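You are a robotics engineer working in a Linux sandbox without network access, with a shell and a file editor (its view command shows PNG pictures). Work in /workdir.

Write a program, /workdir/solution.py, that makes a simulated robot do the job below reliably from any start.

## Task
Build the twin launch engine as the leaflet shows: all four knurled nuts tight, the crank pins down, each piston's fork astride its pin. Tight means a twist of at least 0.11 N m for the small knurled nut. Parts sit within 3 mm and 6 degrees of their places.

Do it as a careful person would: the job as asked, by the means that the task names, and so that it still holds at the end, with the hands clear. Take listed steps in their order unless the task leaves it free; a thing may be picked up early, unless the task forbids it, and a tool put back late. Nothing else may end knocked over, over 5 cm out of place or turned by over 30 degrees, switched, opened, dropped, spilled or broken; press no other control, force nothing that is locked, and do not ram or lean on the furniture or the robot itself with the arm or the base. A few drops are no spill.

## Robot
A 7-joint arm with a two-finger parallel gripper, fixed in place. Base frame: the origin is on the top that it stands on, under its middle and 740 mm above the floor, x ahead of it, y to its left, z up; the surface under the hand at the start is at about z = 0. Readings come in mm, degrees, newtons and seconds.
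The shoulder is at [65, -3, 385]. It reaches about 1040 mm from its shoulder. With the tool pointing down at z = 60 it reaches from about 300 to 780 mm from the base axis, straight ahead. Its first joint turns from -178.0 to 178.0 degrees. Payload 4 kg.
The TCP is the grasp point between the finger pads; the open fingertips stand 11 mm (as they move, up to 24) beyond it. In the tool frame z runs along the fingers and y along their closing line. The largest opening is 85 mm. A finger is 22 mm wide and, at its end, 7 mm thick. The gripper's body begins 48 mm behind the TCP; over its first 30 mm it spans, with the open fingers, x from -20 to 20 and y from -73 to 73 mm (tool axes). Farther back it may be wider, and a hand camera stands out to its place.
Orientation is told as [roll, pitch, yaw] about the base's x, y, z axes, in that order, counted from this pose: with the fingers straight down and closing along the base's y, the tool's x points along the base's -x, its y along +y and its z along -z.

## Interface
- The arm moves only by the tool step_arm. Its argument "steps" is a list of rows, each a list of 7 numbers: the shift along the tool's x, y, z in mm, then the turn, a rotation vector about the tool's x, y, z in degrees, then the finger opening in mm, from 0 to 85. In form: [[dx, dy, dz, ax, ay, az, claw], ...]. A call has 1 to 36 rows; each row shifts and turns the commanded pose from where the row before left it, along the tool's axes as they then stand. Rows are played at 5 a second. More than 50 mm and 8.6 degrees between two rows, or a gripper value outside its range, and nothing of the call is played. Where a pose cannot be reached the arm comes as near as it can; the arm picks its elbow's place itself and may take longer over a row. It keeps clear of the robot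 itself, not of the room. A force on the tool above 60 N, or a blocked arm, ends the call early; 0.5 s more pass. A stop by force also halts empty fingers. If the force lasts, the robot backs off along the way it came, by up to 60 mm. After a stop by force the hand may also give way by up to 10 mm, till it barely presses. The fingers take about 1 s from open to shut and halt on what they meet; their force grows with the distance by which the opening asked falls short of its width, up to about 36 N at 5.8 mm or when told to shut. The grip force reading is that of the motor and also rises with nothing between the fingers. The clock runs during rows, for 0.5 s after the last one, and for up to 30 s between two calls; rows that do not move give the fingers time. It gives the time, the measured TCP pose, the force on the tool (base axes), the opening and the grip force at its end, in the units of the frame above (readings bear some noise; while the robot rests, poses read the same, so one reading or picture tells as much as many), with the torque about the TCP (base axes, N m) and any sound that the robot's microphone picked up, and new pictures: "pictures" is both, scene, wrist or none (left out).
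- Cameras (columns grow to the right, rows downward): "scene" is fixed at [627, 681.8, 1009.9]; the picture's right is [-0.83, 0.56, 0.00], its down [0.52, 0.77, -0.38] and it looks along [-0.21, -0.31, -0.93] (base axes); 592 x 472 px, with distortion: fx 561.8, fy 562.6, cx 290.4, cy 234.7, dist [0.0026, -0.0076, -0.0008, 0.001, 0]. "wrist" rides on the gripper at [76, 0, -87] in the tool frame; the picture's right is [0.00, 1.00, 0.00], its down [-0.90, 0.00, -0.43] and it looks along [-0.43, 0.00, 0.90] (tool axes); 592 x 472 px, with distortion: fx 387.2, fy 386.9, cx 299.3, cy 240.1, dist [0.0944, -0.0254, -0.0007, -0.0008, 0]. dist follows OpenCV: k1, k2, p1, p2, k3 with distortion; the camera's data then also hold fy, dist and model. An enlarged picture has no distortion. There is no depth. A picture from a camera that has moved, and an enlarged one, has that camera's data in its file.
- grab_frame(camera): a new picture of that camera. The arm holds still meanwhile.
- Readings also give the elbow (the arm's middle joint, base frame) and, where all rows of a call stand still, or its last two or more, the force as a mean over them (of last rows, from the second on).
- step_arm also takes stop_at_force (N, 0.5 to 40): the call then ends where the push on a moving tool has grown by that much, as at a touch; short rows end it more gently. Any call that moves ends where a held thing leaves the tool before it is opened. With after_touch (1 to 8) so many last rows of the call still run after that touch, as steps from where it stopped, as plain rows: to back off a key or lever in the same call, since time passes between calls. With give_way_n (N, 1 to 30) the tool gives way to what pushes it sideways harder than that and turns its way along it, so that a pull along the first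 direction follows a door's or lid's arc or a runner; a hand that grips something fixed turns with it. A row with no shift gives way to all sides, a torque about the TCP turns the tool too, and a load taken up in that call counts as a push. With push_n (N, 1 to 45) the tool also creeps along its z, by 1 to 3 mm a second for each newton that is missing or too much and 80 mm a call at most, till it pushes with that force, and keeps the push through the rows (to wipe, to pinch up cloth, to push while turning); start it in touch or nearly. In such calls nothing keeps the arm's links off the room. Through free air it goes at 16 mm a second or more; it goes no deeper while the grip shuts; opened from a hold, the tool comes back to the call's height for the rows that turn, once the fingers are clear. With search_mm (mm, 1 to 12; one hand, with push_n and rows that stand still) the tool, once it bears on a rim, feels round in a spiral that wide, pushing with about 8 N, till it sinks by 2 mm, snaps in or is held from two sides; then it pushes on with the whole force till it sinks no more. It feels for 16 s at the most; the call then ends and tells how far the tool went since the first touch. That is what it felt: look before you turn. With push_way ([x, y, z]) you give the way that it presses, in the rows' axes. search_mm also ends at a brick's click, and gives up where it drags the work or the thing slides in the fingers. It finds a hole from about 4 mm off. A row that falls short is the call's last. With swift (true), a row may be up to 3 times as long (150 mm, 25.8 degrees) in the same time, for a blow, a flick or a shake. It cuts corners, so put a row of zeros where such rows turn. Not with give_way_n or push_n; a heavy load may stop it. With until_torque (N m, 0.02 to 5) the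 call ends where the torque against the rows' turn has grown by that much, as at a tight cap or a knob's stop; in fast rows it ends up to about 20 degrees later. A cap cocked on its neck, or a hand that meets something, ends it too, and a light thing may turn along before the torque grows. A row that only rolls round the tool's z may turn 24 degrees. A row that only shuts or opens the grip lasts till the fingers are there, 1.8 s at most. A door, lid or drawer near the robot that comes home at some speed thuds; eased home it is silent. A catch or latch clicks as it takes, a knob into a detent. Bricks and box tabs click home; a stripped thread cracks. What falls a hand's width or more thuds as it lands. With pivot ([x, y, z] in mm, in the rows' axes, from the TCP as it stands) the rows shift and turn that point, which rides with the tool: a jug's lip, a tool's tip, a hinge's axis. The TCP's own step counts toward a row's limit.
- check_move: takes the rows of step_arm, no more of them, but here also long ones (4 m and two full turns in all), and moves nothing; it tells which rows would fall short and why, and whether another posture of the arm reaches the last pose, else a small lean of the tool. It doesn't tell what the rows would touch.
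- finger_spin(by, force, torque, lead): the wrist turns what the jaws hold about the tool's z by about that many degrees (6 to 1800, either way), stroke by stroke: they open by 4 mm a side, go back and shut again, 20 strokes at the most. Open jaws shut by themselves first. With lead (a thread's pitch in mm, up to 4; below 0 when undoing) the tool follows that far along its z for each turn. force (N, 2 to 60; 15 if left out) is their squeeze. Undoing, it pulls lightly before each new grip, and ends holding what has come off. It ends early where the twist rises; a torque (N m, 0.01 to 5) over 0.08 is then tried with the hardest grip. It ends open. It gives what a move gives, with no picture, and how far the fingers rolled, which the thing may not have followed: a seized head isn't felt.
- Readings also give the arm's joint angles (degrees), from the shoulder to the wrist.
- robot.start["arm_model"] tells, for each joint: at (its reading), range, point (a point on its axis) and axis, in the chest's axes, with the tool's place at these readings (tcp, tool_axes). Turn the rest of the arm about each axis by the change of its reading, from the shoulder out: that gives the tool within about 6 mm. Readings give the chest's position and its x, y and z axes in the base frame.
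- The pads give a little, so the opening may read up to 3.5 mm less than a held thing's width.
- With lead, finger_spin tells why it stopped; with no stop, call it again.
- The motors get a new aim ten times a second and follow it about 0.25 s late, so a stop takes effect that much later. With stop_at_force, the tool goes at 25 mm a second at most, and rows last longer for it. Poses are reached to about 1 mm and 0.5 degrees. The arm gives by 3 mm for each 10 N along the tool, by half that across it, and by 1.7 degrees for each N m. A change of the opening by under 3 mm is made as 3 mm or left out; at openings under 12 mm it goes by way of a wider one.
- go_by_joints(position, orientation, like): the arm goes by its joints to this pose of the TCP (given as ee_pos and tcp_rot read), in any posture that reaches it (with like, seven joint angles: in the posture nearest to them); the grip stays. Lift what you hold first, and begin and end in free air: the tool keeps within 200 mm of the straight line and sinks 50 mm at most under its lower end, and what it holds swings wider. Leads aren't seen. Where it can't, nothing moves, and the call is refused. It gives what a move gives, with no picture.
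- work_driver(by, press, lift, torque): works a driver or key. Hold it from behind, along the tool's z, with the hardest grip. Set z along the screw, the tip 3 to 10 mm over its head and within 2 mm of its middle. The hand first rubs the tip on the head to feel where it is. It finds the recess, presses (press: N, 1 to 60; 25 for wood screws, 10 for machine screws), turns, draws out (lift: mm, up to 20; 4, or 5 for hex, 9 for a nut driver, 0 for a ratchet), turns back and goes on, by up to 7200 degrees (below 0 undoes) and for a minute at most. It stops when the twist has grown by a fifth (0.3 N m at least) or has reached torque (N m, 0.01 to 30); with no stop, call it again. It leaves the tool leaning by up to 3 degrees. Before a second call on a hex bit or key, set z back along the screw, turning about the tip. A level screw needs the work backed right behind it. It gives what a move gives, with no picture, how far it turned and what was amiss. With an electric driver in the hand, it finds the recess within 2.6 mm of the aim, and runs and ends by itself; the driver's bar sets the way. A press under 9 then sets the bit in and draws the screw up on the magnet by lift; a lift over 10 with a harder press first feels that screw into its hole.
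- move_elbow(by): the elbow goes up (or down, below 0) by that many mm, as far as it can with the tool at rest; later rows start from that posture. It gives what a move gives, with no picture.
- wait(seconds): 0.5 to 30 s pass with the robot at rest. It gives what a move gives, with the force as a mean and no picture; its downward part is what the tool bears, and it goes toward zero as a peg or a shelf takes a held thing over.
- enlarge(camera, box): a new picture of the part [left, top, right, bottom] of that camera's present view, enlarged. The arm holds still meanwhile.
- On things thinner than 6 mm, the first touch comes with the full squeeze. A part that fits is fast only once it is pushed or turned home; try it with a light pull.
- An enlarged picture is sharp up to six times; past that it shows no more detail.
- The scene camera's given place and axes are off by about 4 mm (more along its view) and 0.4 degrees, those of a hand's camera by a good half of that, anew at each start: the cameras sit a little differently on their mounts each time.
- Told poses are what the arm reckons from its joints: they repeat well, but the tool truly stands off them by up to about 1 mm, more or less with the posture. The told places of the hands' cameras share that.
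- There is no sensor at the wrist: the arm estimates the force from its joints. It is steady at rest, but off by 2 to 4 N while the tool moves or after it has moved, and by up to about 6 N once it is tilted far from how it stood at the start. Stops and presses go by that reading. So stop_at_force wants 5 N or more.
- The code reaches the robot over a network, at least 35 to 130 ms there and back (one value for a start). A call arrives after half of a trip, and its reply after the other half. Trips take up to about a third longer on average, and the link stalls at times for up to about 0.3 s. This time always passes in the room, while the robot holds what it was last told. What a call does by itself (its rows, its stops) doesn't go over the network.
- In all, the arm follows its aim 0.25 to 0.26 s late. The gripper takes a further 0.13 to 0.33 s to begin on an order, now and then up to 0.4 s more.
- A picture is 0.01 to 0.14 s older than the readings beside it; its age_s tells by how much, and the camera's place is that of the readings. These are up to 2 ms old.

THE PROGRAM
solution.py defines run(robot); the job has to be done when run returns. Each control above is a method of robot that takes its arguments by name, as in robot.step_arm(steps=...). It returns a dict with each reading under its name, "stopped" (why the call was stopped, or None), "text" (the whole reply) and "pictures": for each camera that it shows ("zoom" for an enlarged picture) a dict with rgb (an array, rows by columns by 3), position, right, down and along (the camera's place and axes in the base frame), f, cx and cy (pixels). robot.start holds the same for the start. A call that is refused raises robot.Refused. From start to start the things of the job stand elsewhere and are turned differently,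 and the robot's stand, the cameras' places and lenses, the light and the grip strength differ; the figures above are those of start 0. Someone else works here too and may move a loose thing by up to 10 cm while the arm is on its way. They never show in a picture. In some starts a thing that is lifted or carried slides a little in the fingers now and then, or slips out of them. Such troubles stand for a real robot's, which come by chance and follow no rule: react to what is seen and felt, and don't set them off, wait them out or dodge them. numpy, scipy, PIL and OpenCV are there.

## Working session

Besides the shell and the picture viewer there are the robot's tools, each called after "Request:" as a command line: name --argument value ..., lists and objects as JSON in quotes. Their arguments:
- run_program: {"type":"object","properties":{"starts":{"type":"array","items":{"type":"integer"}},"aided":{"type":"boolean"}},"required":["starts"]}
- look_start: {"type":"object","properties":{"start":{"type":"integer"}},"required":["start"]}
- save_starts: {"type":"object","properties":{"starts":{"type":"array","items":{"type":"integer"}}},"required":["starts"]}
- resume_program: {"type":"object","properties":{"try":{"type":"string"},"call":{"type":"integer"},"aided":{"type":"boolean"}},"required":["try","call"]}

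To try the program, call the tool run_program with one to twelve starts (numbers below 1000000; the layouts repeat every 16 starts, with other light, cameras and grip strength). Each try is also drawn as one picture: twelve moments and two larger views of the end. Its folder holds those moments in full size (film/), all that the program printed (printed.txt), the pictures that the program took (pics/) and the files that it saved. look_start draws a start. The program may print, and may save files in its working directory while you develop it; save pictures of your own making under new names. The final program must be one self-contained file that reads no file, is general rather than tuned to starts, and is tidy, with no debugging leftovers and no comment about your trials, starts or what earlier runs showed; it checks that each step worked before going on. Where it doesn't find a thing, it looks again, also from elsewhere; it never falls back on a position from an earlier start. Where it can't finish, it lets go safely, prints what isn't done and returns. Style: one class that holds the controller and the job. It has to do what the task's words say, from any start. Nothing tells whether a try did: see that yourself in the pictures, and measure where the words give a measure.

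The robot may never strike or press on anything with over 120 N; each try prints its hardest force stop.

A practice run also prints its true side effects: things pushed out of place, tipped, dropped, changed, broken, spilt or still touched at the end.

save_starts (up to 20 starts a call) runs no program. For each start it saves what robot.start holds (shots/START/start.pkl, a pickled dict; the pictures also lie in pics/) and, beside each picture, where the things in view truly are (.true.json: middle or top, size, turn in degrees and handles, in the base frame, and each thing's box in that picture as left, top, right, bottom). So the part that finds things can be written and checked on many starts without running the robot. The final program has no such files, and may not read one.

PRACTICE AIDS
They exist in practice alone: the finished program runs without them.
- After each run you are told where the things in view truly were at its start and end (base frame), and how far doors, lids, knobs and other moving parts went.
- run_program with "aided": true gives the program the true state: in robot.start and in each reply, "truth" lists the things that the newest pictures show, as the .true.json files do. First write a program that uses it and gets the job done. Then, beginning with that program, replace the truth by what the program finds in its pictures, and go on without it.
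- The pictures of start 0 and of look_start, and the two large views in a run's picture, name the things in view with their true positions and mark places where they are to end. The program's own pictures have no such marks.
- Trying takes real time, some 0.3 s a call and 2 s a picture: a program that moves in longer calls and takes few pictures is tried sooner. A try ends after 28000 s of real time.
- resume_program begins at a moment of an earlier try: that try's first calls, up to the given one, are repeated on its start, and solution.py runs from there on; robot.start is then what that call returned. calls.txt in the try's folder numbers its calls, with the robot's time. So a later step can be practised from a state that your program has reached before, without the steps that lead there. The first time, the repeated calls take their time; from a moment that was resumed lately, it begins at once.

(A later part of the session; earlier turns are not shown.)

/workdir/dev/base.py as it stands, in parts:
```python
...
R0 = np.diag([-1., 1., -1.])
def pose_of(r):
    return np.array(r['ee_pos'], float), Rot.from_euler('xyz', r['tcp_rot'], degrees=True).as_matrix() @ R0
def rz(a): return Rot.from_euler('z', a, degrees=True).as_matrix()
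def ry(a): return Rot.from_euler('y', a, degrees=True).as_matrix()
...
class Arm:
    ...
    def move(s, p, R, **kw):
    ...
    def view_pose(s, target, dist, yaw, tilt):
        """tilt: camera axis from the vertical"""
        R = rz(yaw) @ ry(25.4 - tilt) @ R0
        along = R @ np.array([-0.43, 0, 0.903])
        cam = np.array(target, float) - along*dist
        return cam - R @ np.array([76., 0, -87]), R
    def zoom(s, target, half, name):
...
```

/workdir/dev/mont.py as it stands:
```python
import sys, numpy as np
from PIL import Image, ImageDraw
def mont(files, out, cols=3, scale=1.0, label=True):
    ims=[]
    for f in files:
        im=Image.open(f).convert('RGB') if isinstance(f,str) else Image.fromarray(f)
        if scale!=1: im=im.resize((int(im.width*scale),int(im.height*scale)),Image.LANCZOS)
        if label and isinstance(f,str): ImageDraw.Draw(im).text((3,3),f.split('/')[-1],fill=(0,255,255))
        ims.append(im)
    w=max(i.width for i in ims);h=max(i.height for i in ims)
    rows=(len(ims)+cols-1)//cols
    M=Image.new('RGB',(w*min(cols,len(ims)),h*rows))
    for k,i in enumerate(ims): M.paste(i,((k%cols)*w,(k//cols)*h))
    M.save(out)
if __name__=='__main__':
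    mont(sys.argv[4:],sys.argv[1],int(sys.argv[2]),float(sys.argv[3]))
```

View /workdir/pics/m.png

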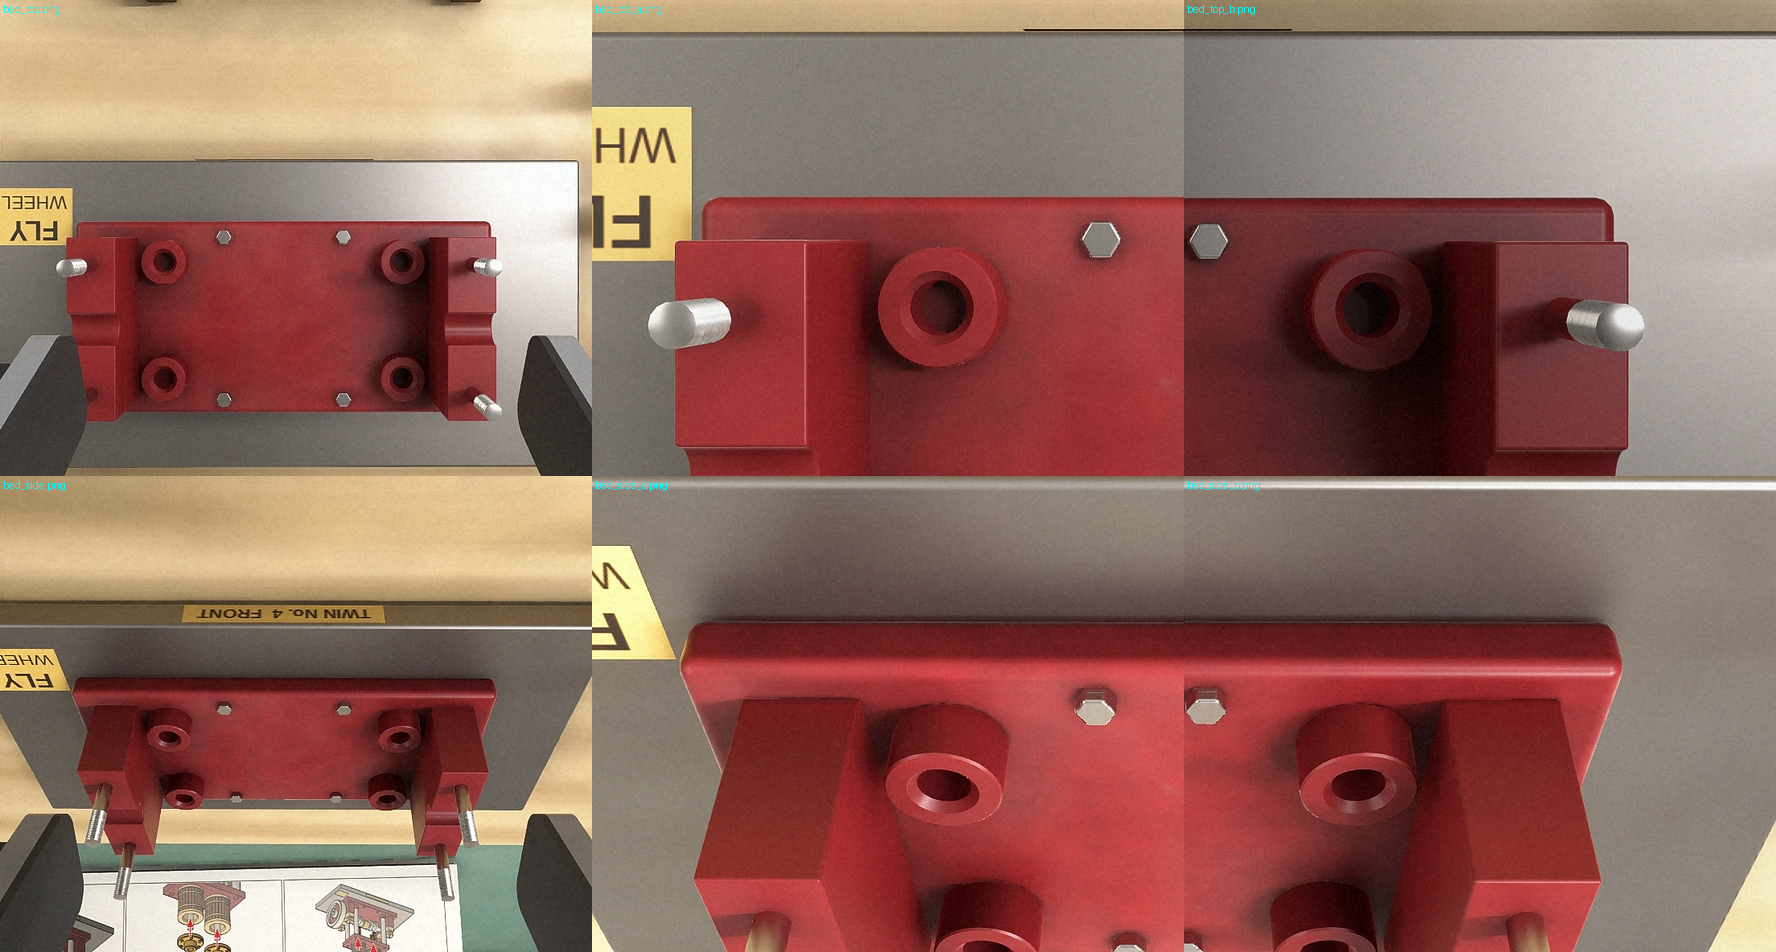

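View /workdir/pics/m2.png

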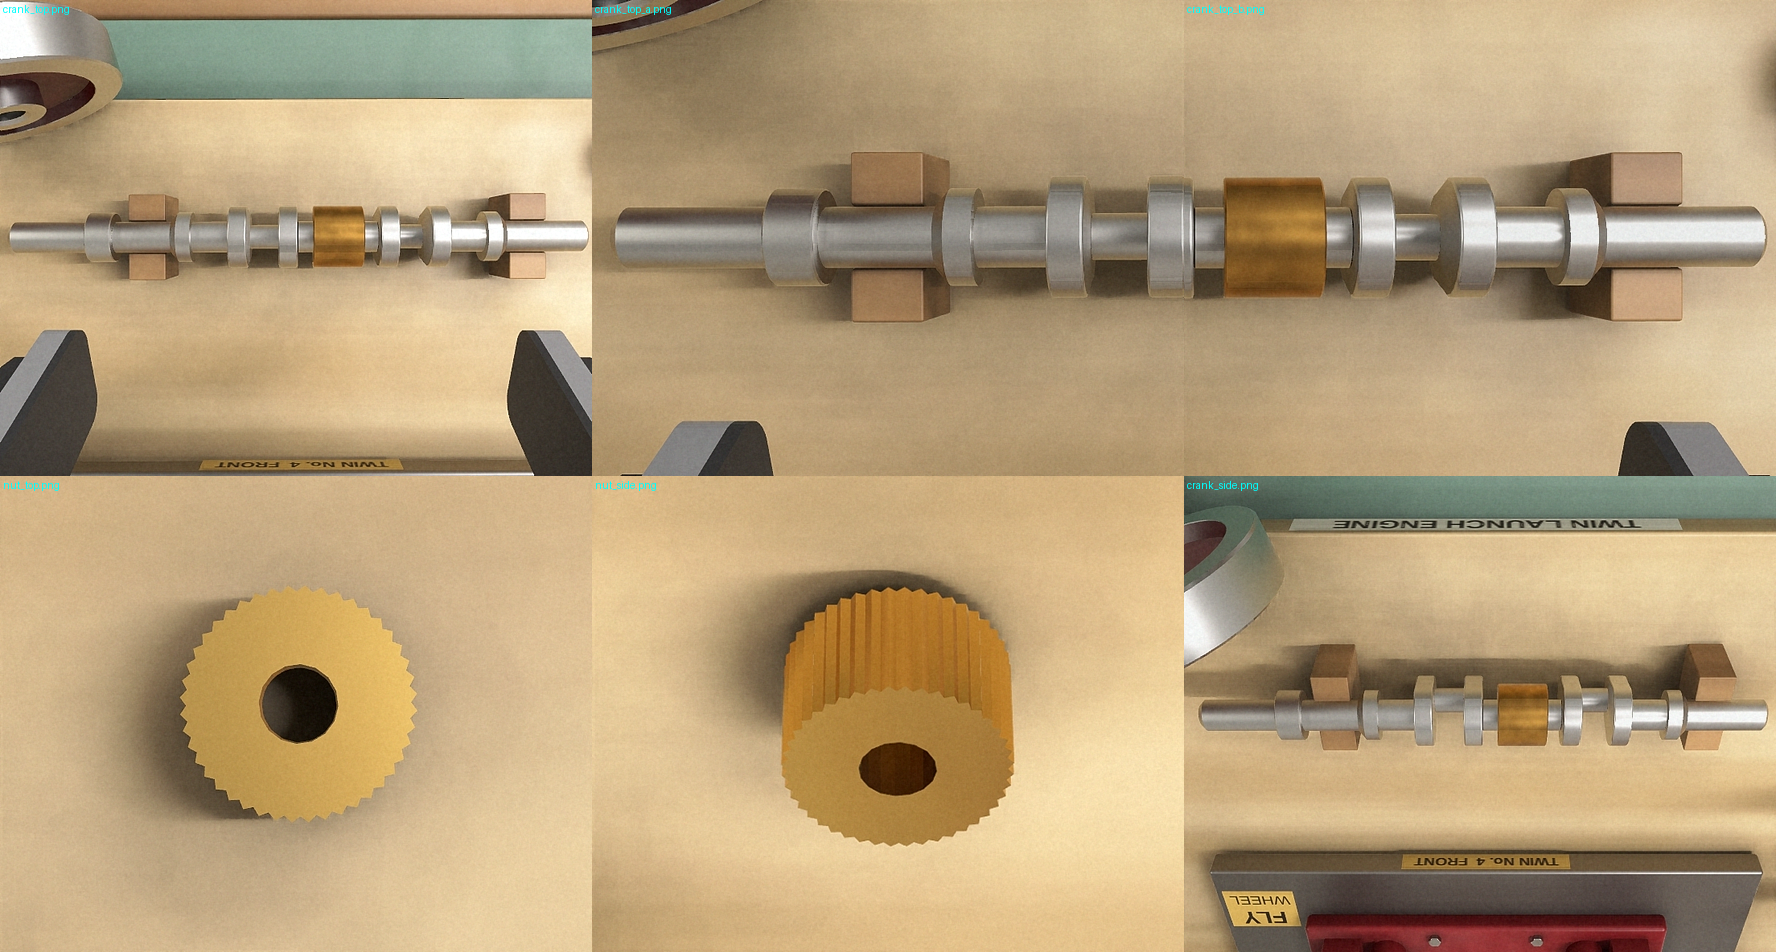

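```bash
cd /workdir; cat >> dev/base.py <<'EOF'
SH = np.array([60., 0, 385]); L1, L2, L3 = 421., 314.5, 309.5
def chain(q):
    return rz(q[0])@ry(q[1])@rz(-q[2])@ry(q[3])@rz(-q[4])@ry(q[5])@rz(-q[6])
def wrap(a): return (a+180)%360-180
def ik(p, R, RT):
    W = np.array(p)-L3*R[:,2]-SH; d = np.linalg.norm(W)
    if d > L1+L2-4 or d < 255: return None
    q4 = 180-np.degrees(np.arccos((L1**2+L2**2-d*d)/(2*L1*L2)))
    a = np.arccos((L1**2+d*d-L2**2)/(2*L1*d)); w = W/d
    up = np.array([0,0,1.])-w*w[2]; up/=np.linalg.norm(up); side = np.cross(w,up)
    best=None
    for sw in np.radians([0,15,-15,30,-30,45,-45]):
        e = np.cos(a)*w+np.sin(a)*(np.cos(sw)*up+np.sin(sw)*side)
        q1=np.degrees(np.arctan2(e[1],e[0])); q2=np.degrees(np.arccos(e[2]))
        f=(rz(q1)@ry(q2)).T@(W-L1*e); q3=-np.degrees(np.arctan2(f[1],f[0]))
        M=(rz(q1)@ry(q2)@rz(-q3)@ry(q4)).T@R@RT.T
        for sg in (1,-1):
            q6=sg*np.degrees(np.arccos(np.clip(M[2,2],-1,1))); q5=-np.degrees(np.arctan2(sg*M[1,2],sg*M[0,2])); q7=-np.degrees(np.arctan2(sg*M[2,1],-sg*M[2,0]))
            q=np.array([q1,q2,q3,q4,q5,q6,q7])
            if abs(q6)>112 or abs(q5)>165 or abs(q7)>165: continue
            c=abs(np.degrees(sw))/30+abs(q5)/90+max(0,25-abs(q6))/10
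            if best is None or c<best[0]: best=(c,q)
    return None if best is None else best[1]
def tool_const(robot):
    p,R=pose_of(robot.start); return chain(robot.start['joint angles']).T@R
def go(a,p,R,RT):
    q=ik(p,R,RT); t=time.time()
    e=Rot.from_matrix(R@R0).as_euler('xyz',degrees=True)
    a.r=a.robot.go_by_joints(position=[float(v) for v in p],orientation=[float(v) for v in e],like=[float(v) for v in q])
    pp,Q=pose_of(a.r); a.p,a.R=np.array(p,float),R
    print('go',np.round(p),'err',np.round(pp-p,2),np.round(np.degrees(Rot.from_matrix(Q@R.T).as_rotvec()),2),'like',np.round(q),a.r['joint angles'],a.r['time'],round(time.time()-t,2),a.r['stopped'])
EOF
cat > dev/ex2.py <<'EOF'
def run(robot):
    a = Arm(robot); RT=tool_const(robot); print(np.round(RT,3))
    def shot(t, d, yaw, tilt, half, name):
        p,R = a.view_pose(t,d,yaw,tilt)
        hi=np.array([p[0],p[1],max(p[2],230)])
        if ik(p,R,RT) is None or ik(hi,R,RT) is None:
            print('unreachable',name); return False
        a.move([a.p[0],a.p[1],max(a.p[2],230)],a.R)
        try: go(a,hi,R,RT)
        except robot.Refused as e:
            print('refused',e); return False
        a.move(p,R)
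        a.zoom(t,half,name)
        return True
    def scene(t,half,name):
        c=robot.start['pictures']['scene']; d=np.array(t)-c['position']; z=d@c['along']
        u=c['cx']+c['f']*(d@c['right'])/z; v=c['cy']+c['f']*(d@c['down'])/z; h=c['f']*half/z
        r=robot.enlarge(camera='scene',box=[int(max(0,u-h)),int(max(0,v-.8*h)),int(min(592,u+h)),int(min(472,v+.8*h))])
        pickle.dump((r['pictures']['zoom'],*pose_of(a.r)),open(name+'.pkl','wb')); Image.fromarray(r['pictures']['zoom']['rgb']).save(name+'.png')
    shot([606,416,48],210,108,65,55,'wheel_a')
    shot([606,416,48],210,18,65,55,'wheel_b')
    shot([606,416,48],210,-72,65,55,'wheel_c')
    shot([606,416,48],200,108,0,55,'wheel_top')
    shot([555,568,38],190,20,65,42,'cyl_side')
    shot([555,568,38],190,90,0,30,'cyl_top')
    shot([450,534,23],190,120,60,30,'head_side')
    shot([450,534,23],230,-30,10,30,'head_top')
    if shot([370,520,87],260,90,65,105,'pis_side'):
        a.zoom([370,520,130],45,'pis_side_a'); a.zoom([370,520,45],45,'pis_side_b')
    if shot([370,520,87],260,170,55,105,'pis_front'):
        a.zoom([370,520,130],45,'pis_front_a'); a.zoom([370,520,45],45,'pis_front_b')
    if shot([488,145,60],240,-90,65,75,'pil_side'):
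        a.zoom([463,169,95],25,'pil_side_a'); a.zoom([463,169,25],25,'pil_side_b')
    shot([363,63,24],230,90,0,65,'plat_top')
    shot([363,63,24],220,180,55,65,'plat_side')
    shot([495,60,18],200,90,60,40,'keep_side')
    shot([532,8,18],200,180,0,40,'keep_top')
    if shot([560,326,30],220,0,65,100,'crank_side'):
        a.zoom([560,376,30],50,'crank_side_a'); a.zoom([560,276,30],50,'crank_side_b')
    shot([560,326,30],220,90,55,50,'crank_end')
    if shot([450,320,60],220,-90,60,55,'bed_end'): pass
    if shot([450,320,60],230,-90,0,110,'bed_top2'): pass
    if shot([450,320,60],230,90,0,110,'bed_top3'): pass
    if shot([450,320,60],230,170,50,110,'bed_side2'): pass
    a.move([a.p[0],a.p[1],300],a.R)
    for k,(yaw,t) in enumerate([(90,0),(180,0),(-90,0)]):
        R=rz(yaw)@R0
        go(a,[520,200,300],R,RT); scene(a.p+[0,0,80],160,f'grip{k}')
    for w in (85,60,40,20,10,0):
        a.claw=w; a.r=robot.step_arm(steps=[[0,0,0,0,0,0,w]]*3); print(w,a.r['opening'],a.r['finger_force'])
        r=robot.grab_frame(camera='wrist'); pickle.dump((r['pictures']['wrist'],*pose_of(a.r),a.r['opening']),open(f'fing{w}.pkl','wb')); Image.fromarray(r['pictures']['wrist']['rgb']).save(f'fing{w}.png')
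    R=rz(90)@ry(-70)@R0
    for k,R in enumerate([rz(-70)@ry(-80)@R0, rz(-70)@ry(-80)@R0@rz(90)]):
      go(a,[620,0,420],R,RT)
      for w in (85,20):
        a.claw=w; a.r=robot.step_arm(steps=[[0,0,0,0,0,0,w]]*3); scene(a.p-70*R[:,2],140,f'gripx{k}_{w}')
    print(a.r['text'])
EOF
cat dev/base.py dev/ex2.py > solution.py
```

```text
(no output)
```

Request:
run_program --starts '[1]'

```text
start 1: the program ran to its end; ended at 228 s after 103 calls; force stops 0; side effects: none; picture: runs/005_start1/film.png
truly, at the start (base frame, mm): bright twin crank middle [560.0, 326.0, 30.0], turned 90.0 degrees; brass bearing keep middle [532.0, 8.0, 18.0], turned -175.0 degrees; brass bearing keep middle [495.0, 60.0, 18.0], turned 90.0 degrees; maroon disc wheel middle [606.0, 416.0, 48.0], turned -162.0 degrees; turned pillar middle [513.0, 122.0, 61.0], turned 90.0 degrees; turned pillar middle [463.0, 122.0, 61.0], turned 90.0 degrees; turned pillar middle [513.0, 169.0, 61.0], turned 90.0 degrees; turned pillar middle [463.0, 169.0, 61.0], turned 90.0 degrees; maroon cylinder platform middle [363.0, 63.0, 24.0], turned 90.0 degrees; lagged cylinder middle [555.0, 568.0, 38.0], turned 90.0 degrees; fork-ended piston middle [370.0, 520.0, 87.0], turned 90.0 degrees; brass gland head middle [450.0, 534.0, 23.0], turned 71.0 degrees; lagged cylinder middle [364.0, 658.0, 38.0], turned -149.0 degrees; fork-ended piston middle [370.0, 610.0, 87.0], turned 90.0 degrees; brass gland head middle [533.0, 707.0, 13.0], turned 56.0 degrees; small knurled nut middle [590.0, 208.0, 18.0], turned 87.0 degrees
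truly, at the end (base frame, mm): bright twin crank middle [560.0, 326.0, 30.0], turned 90.0 degrees; brass bearing keep middle [532.0, 8.0, 18.0], turned -175.0 degrees; brass bearing keep middle [495.0, 60.0, 18.0], turned 90.0 degrees; maroon disc wheel middle [606.0, 416.0, 48.0], turned -162.0 degrees; turned pillar middle [513.0, 169.0, 61.0], turned 90.0 degrees; maroon cylinder platform middle [363.0, 63.0, 24.0], turned 90.0 degrees; lagged cylinder middle [555.0, 568.0, 38.0], turned 90.0 degrees; fork-ended piston middle [370.0, 523.0, 87.0], turned 90.0 degrees; brass gland head middle [450.0, 534.0, 23.0], turned 71.0 degrees; lagged cylinder middle [364.0, 658.0, 38.0], turned -149.0 degrees; fork-ended piston middle [370.0, 610.0, 87.0], turned 90.0 degrees; brass gland head middle [533.0, 707.0, 13.0], turned 56.0 degrees; small knurled nut middle [590.0, 208.0, 18.0], turned 87.0 degrees; small knurled nut middle [565.0, -59.0, 6.0], turned 166.0 degrees
.2   0.58  0.1 ] [-0.   0.   0.1] n 2 real 0.27 t 157.0 None [19.6, 30.7, -3.1, 108.4, -37.9, 37.2, 97.9] [-0.2, -0.9, 0.1]
go [450. 351. 230.] err [ 0.2  -0.08 -0.6 ] [0.1 0.  0.3] like [  51.   53.   -0.   62.   16.   86. -145.] [50.9, 52.7, -0.3, 61.7, 15.9, 85.9, -144.9] 170.0 2.45 None
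move [450.  351.1 178.8] err [ 0.5  -0.28 -0.05] [-0.    0.09  0.26] n 2 real 0.36 t 171.0 None [51.1, 56.4, 0.3, 64.0, 15.7, 80.2, -146.2] [-0.6, 0.4, 2.0]
zoom bed_top3 0.35 1.63 times; it has an f, cx and cy of its own
move [450.  351.1 230. ] err [-0.4  -0.18  0.  ] [0.2 0.  0.3] n 2 real 0.25 t 172.2 None [51.3, 52.6, 0.7, 62.0, 15.2, 85.6, -144.4] [-0.1, -0.4, 0.0]
go [520. 308. 230.] err [ 0.02 -0.26 -0.3 ] [-0.38 -0.03 -0.13] like [ 26.  57.  -0.  51. -14.  92. -34.] [25.7, 57.4, -0.6, 51.1, -13.5, 91.7, -34.3] 178.6 1.18 None
move [520.  307.7 160.2] err [ 0.22 -0.06  0.7 ] [ 0.05  0.3  -0.1 ] n 2 real 0.22 t 179.6 None [25.4, 62.2, -0.8, 54.2, -13.7, 84.3, -32.1] [-0.6, 1.3, 2.0]
zoom bed_side2 0.53 1.63 times; it has an f, cx and cy of its own
move [520.  307.7 300. ] err [ 0.32 -0.26 -0.1 ] [ 0.02  0.1  -0.2 ] n 4 real 0.32 t 181.1 None [25.4, 54.4, -1.0, 44.4, -13.8, 101.1, -36.5] [0.1, 1.0, -0.8]
go [520 200 300] err [-0.3 -0.1 -0.3] [ 0.2 -0.   0. ] like [  23.   31.    0.   84.    0.   64. -114.] [24.1, 31.1, 1.4, 84.5, -1.0, 64.4, -112.5] 185.7 0.87 None
go [520 200 300] err [ 0.4 -0.4  0.3] [-0.2 -0.   0.1] like [ 23.  31.   0.  84.   0.  64. -24.] [22.4, 31.3, -1.6, 84.1, 1.1, 64.6, -24.2] 191.2 1.01 None
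go [520 200 300] err [ 0.1 -0.2 -0.1] [-0.  -0.1 -0.1] like [23. 31.  0. 84. -0. 64. 66.] [21.9, 31.2, -2.4, 84.4, 1.5, 64.4, 65.3] 196.7 1.01 None
85 85.3 0.1
60 60.5 0.1
40 40.3 0.0
20 20.5 0.0
10 10.1 0.0
0 0.0 20.5
go [620   0 420] err [0.1 0.7 0. ] [ 0.39  0.1  -0.1 ] like [32. 46.  0. 85. 74. 92. 48.] [32.7, 45.4, 1.1, 85.0, 73.8, 91.7, 48.3] 212.6 1.13 None
go [620   0 420] err [-0.3 -0.3  0. ] [0.15 0.16 0.2 ] like [ 32.  46.   0.  85.  75.  92. -42.] [31.9, 45.3, -0.1, 85.5, 74.7, 92.2, -42.1] 223.1 1.08 None
time: 227.7
ee_pos: [619.7, -0.2, 419.9]
tcp_rot: [79.8, -0.1, -159.8]
ft_force: [1.0, 2.0, -0.8]
mean force: [0.92, 2.01, -0.66]
ft_torque: [-0.21, -0.08, -0.37]
opening: 20.2
finger_force: 0.1
joint angles: [32.0, 45.3, -0.1, 85.5, 74.7, 92.2, -42.2]
elbow: [317.1, 154.0, 681.1]
joints allow a turn about the tool's z of: [140.0, -220.0]
chest position: [0.1, -0.1, 384.7]
chest axes: [[1.0, 0.0, 0.0], [0.0, 1.0, 0.0], [0.0, 0.0, 1.0]]
```

```bash
cd /workdir; grep -E "^(go|unre|refu|[0-9]+ )|^.\[" runs/005_start1/printed.txt | cut -c1-220; ls runs/005_start1/*.png | wc -l
```

```text
[[-1.    -0.001  0.   ]
 [ 0.001 -1.     0.   ]
 [ 0.     0.     1.   ]]
go [630. 343. 230.] err [-0.12  0.3   0.2 ] [-0.02 -0.25  0.01] like [ 14.  60.   0.  55. -41.  74. -71.] [13.8, 59.4, 0.0, 55.1, -41.4, 73.7, -70.7] 11.6 2.13 None
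go [533. 392. 230.] err [ 0.3  -0.28  0.1 ] [ 0.13 -0.17  0.06] like [  33.   39.  -24.  107.  -86.  -33. -112.] [33.6, 39.3, -22.8, 106.7, -85.5, -32.2, -112.8] 20.4 1.3 None
unreachable wheel_c
unreachable wheel_top
go [500. 548. 230.] err [-0.32 -0.56 -0.1 ] [0.11 0.15 0.03] like [62. 47. -0. 84. 57. 30. 92.] [61.0, 46.6, -1.5, 84.2, 58.5, 31.0, 91.3] 34.1 2.31 None
unreachable cyl_top
go [476. 488. 230.] err [0.34 0.15 0.1 ] [-0.05 -0.12  0.14] like [ 34.  52.   0.  68. -39.  64. -75.] [33.9, 52.5, 0.6, 67.4, -39.6, 64.1, -74.2] 45.8 1.72 None
go [459. 529. 230.] err [-0.04 -0.11 -0.2 ] [-0.27 -0.08 -0.35] like [ 46.  61.  -0.  40. -15.  83. 106.] [45.5, 61.3, -1.8, 39.6, -13.2, 83.1, 105.3] 58.8 1.95 None
go [370. 398. 230.] err [0.2  0.28 0.2 ] [ 0.1  -0.08  0.24] like [ 33.  31.  -0. 120. -83.  33. -48.] [32.5, 31.4, -0.2, 120.0, -82.9, 32.8, -47.9] 69.6 1.61 None
unreachable pis_front
go [488. 249. 230.] err [-0.6  -0.04 -0.2 ] [0.1 0.  0.2] like [46. 55.  0. 65. 26. 91. 37.] [46.5, 55.0, 0.7, 65.0, 25.8, 90.5, 37.4] 78.6 1.23 None
go [363.  94. 230.] err [0.   0.22 0.1 ] [-0.2   0.09 -0.24] like [  37.   27.    0.  116.   25.   55. -144.] [39.1, 26.8, 3.2, 116.1, 23.2, 55.2, -142.6] 91.3 1.83 None
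go [434.  63. 230.] err [0.27 0.1  0.1 ] [-0.26 -0.1  -0.05] like [ 7. 43. -0. 86. -3. 81. -5.] [6.6, 42.6, -0.4, 85.9, -3.0, 80.9, -5.8] 101.4 1.51 None
go [495.  -1. 230.] err [ 0.1  -0.02 -0.5 ] [ 0.    0.08 -0.14] like [-22.  38.   0. 100. -36.  62. -45.] [-22.2, 37.9, 0.1, 99.8, -36.4, 62.4, -44.7] 106.8 0.63 None
go [501.   8. 230.] err [-0.09  0.2   0.1 ] [-0.   0.   0.1] like [ 45.  32.  60. 129. -81.  30.  77.] [44.3, 28.9, 58.3, 130.1, -78.7, 26.8, 75.7] 116.6 1.29 None
go [474. 326. 230.] err [-0.19 -0.3  -0.1 ] [-0.23  0.1  -0.09] like [ 56.  33.   0. 116.  80.  33.  53.] [55.3, 33.1, -1.2, 115.6, 79.6, 33.3, 53.5] 128.5 1.76 None
go [560. 255. 230.] err [ 0.4  -0.17  0.3 ] [0.1  0.17 0.1 ] like [ 12.  40.   0.  91. -39.  50. -75.] [11.8, 40.5, 0.8, 90.4, -39.9, 50.5, -74.8] 139.4 1.53 None
go [450. 399. 230.] err [-0.6  -0.02 -0.3 ] [-0.   -0.08 -0.14] like [ 56.  67.   0.  35.  19. 107.  35.] [55.8, 66.8, 0.2, 35.3, 19.3, 106.6, 34.9] 148.4 1.27 None
go [450. 289. 230.] err [ 0.3  -0.12  0.5 ] [-0.1 -0.   0.2] like [ 22.  31.   0. 109. -40.  38. 100.] [19.2, 30.7, -3.5, 108.3, -37.4, 37.2, 97.6] 154.8 0.87 None
go [450. 351. 230.] err [ 0.2  -0.08 -0.6 ] [0.1 0.  0.3] like [  51.   53.   -0.   62.   16.   86. -145.] [50.9, 52.7, -0.3, 61.7, 15.9, 85.9, -144.9] 170.0 2.45 None
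go [520. 308. 230.] err [ 0.02 -0.26 -0.3 ] [-0.38 -0.03 -0.13] like [ 26.  57.  -0.  51. -14.  92. -34.] [25.7, 57.4, -0.6, 51.1, -13.5, 91.7, -34.3] 178.6 1.18 None
go [520 200 300] err [-0.3 -0.1 -0.3] [ 0.2 -0.   0. ] like [  23.   31.    0.   84.    0.   64. -114.] [24.1, 31.1, 1.4, 84.5, -1.0, 64.4, -112.5] 185.7 0.87 None
go [520 200 300] err [ 0.4 -0.4  0.3] [-0.2 -0.   0.1] like [ 23.  31.   0.  84.   0.  64. -24.] [22.4, 31.3, -1.6, 84.1, 1.1, 64.6, -24.2] 191.2 1.01 None
go [520 200 300] err [ 0.1 -0.2 -0.1] [-0.  -0.1 -0.1] like [23. 31.  0. 84. -0. 64. 66.] [21.9, 31.2, -2.4, 84.4, 1.5, 64.4, 65.3] 196.7 1.01 None
85 85.3 0.1
60 60.5 0.1
40 40.3 0.0
20 20.5 0.0
10 10.1 0.0
0 0.0 20.5
go [620   0 420] err [0.1 0.7 0. ] [ 0.39  0.1  -0.1 ] like [32. 46.  0. 85. 74. 92. 48.] [32.7, 45.4, 1.1, 85.0, 73.8, 91.7, 48.3] 212.6 1.13 None
go [620   0 420] err [-0.3 -0.3  0. ] [0.15 0.16 0.2 ] like [ 32.  46.   0.  85.  75.  92. -42.] [31.9, 45.3, -0.1, 85.5, 74.7, 92.2, -42.1] 223.1 1.08 None
37
```

```bash
cd /workdir/runs/005_start1; python3 ../../dev/mont.py ../../pics/m.png 3 1 wheel_a.png wheel_b.png cyl_side.png head_side.png head_top.png keep_side.png;  python3 ../../dev/mont.py ../../pics/m2.png 3 1 pis_side.png pis_side_a.png pis_side_b.png pil_side.png pil_side_a.png pil_side_b.png; python3 ../../dev/mont.py ../../pics/m3.png 3 1 plat_top.png plat_side.png keep_top.png crank_side.png crank_end.png bed_end.png
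```

```text
(no output)
```

View /workdir/pics/m.png

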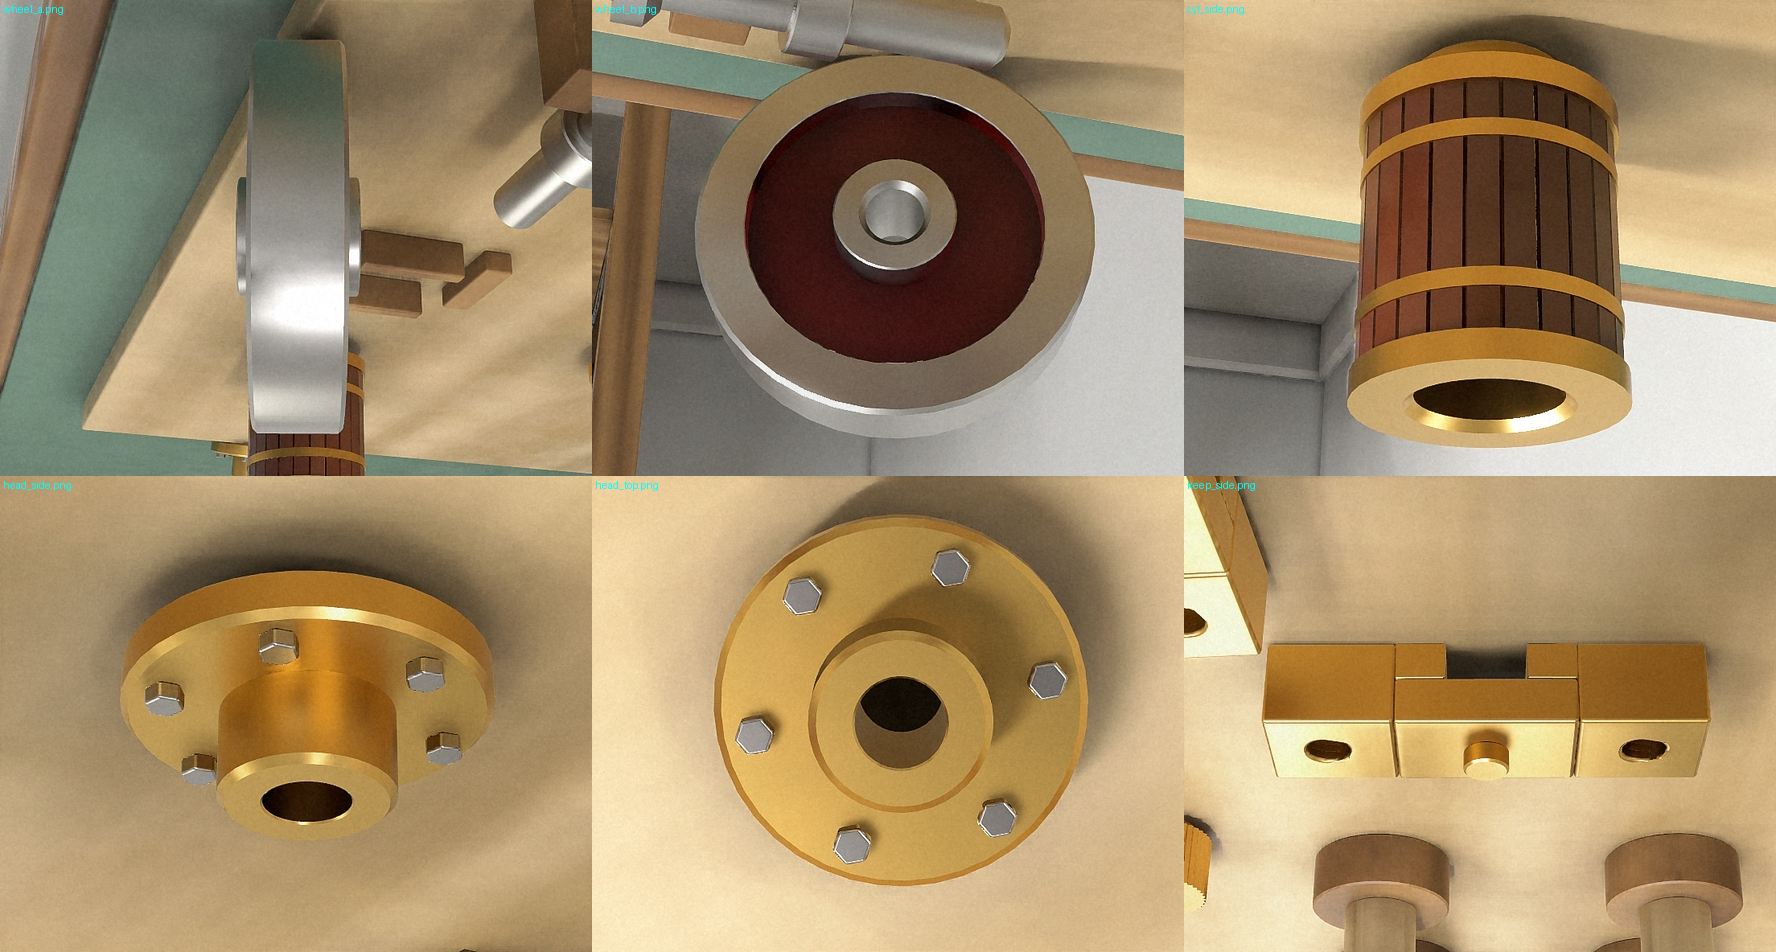

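View /workdir/pics/m2.png

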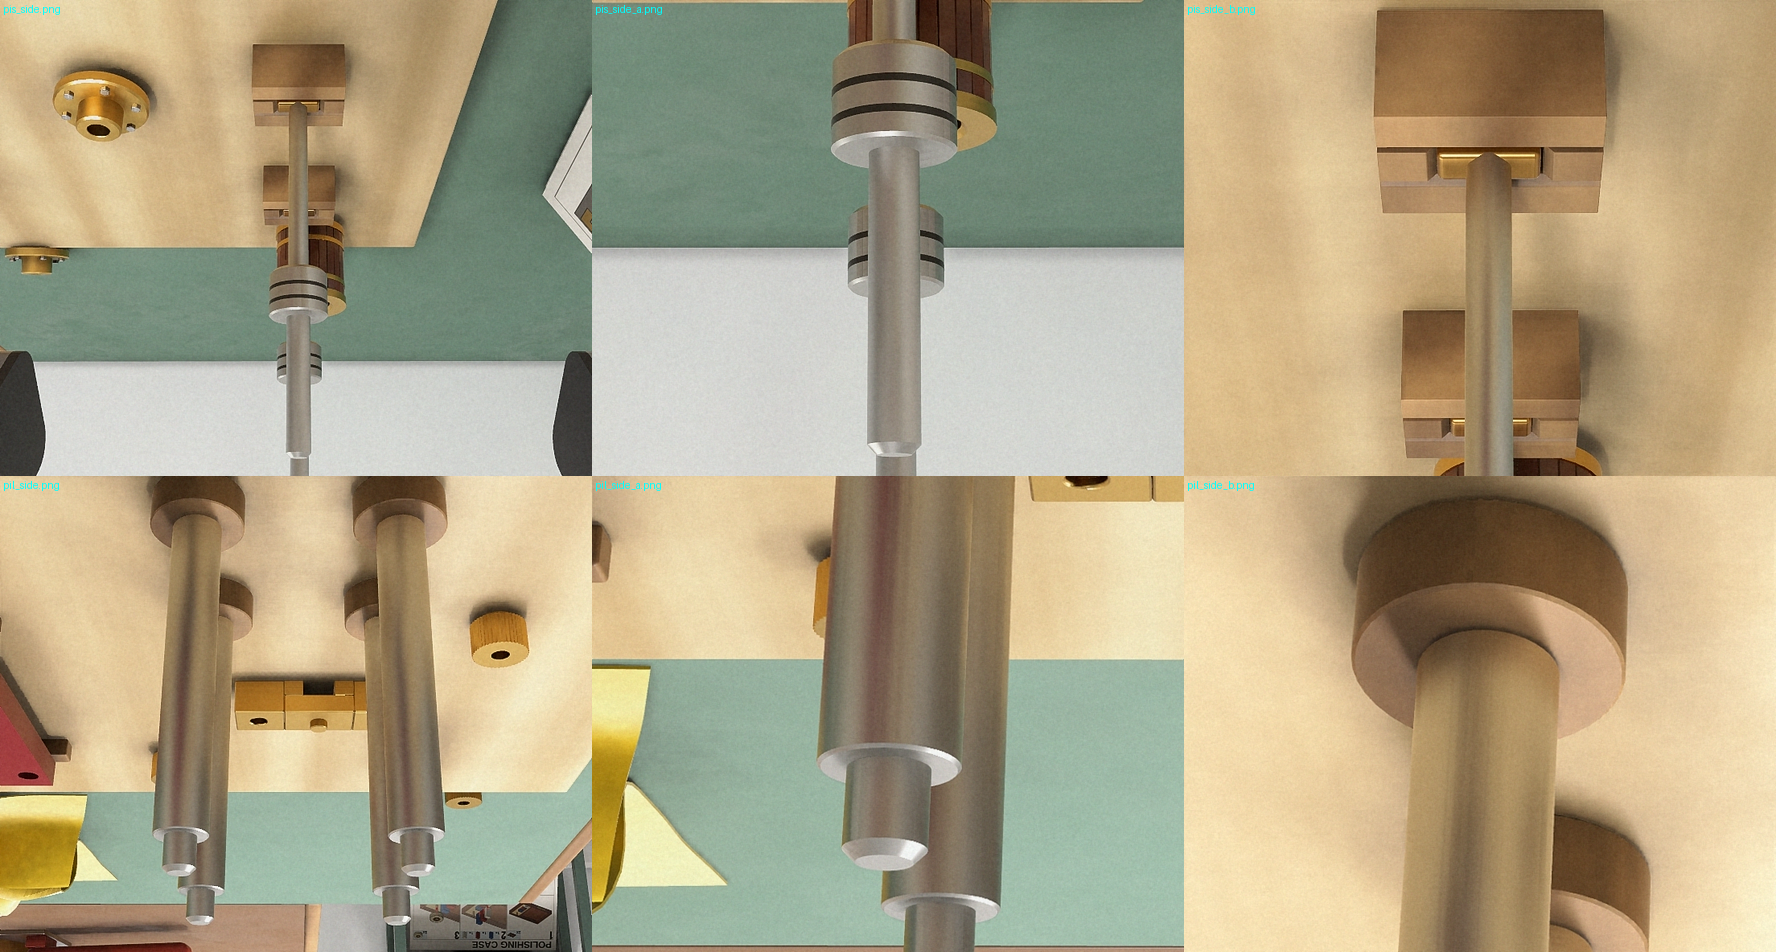

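View /workdir/pics/m3.png

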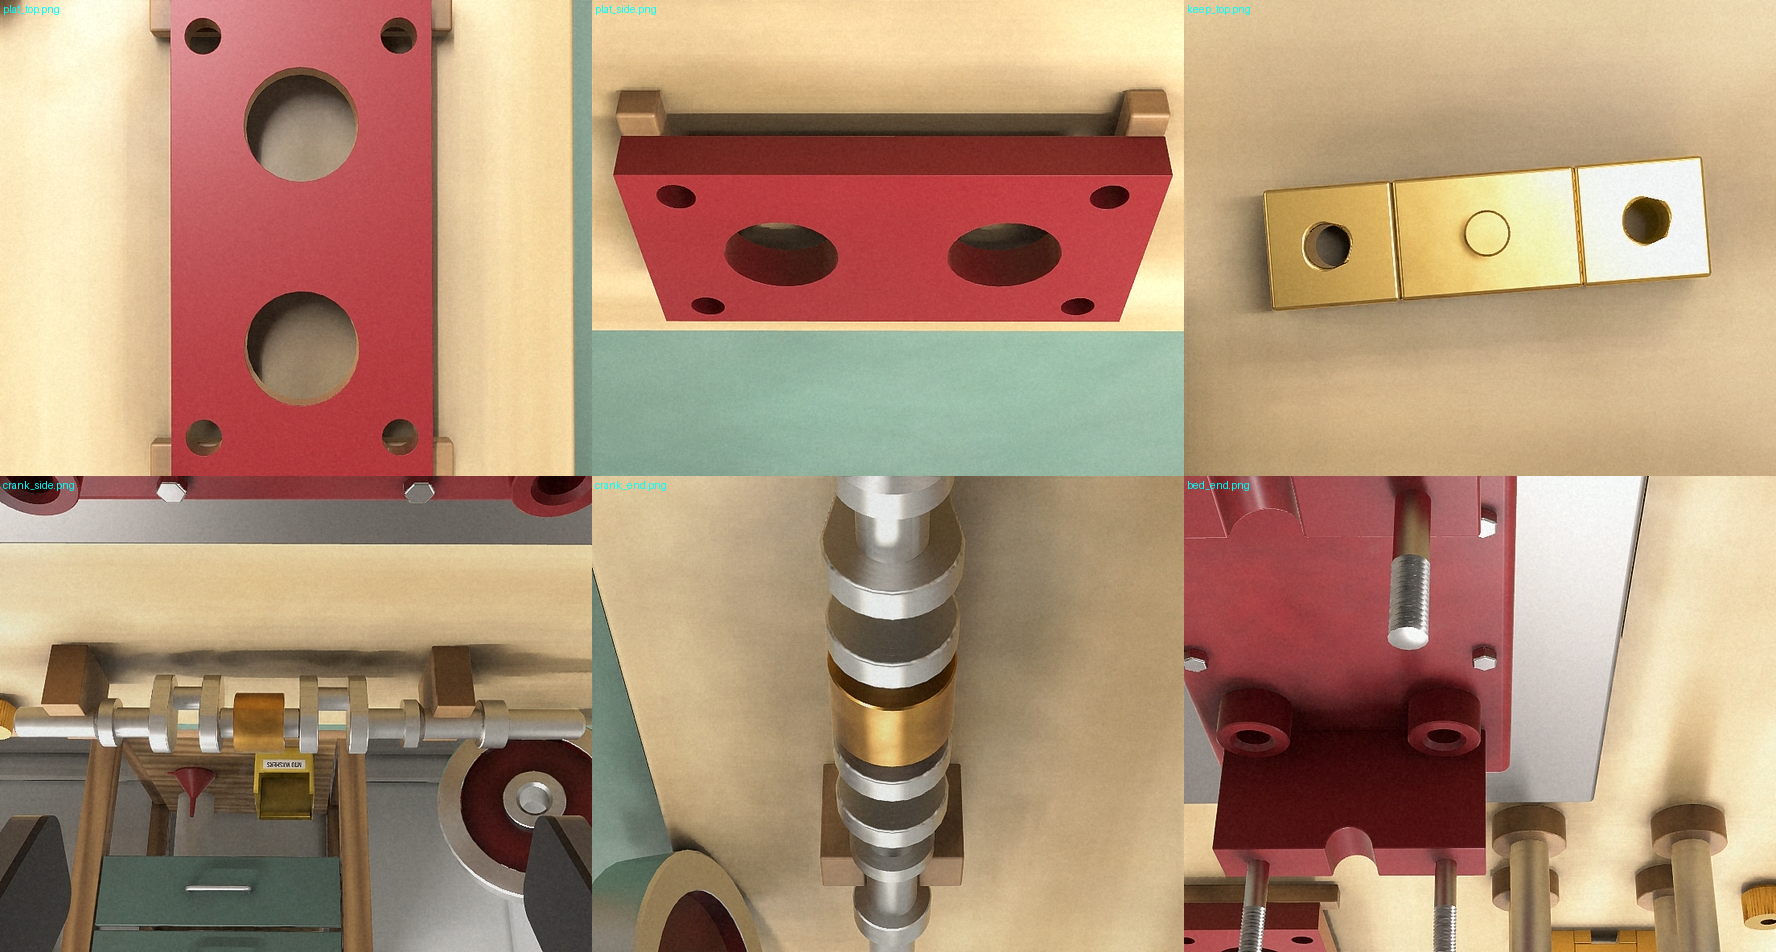

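```bash
cd /workdir/runs/005_start1; python3 ../../dev/mont.py ../../pics/m.png 4 0.8 grip0.png grip1.png gripx0_85.png gripx0_20.png gripx1_85.png gripx1_20.png fing40.png fing0.png
```

```text
(no output)
```

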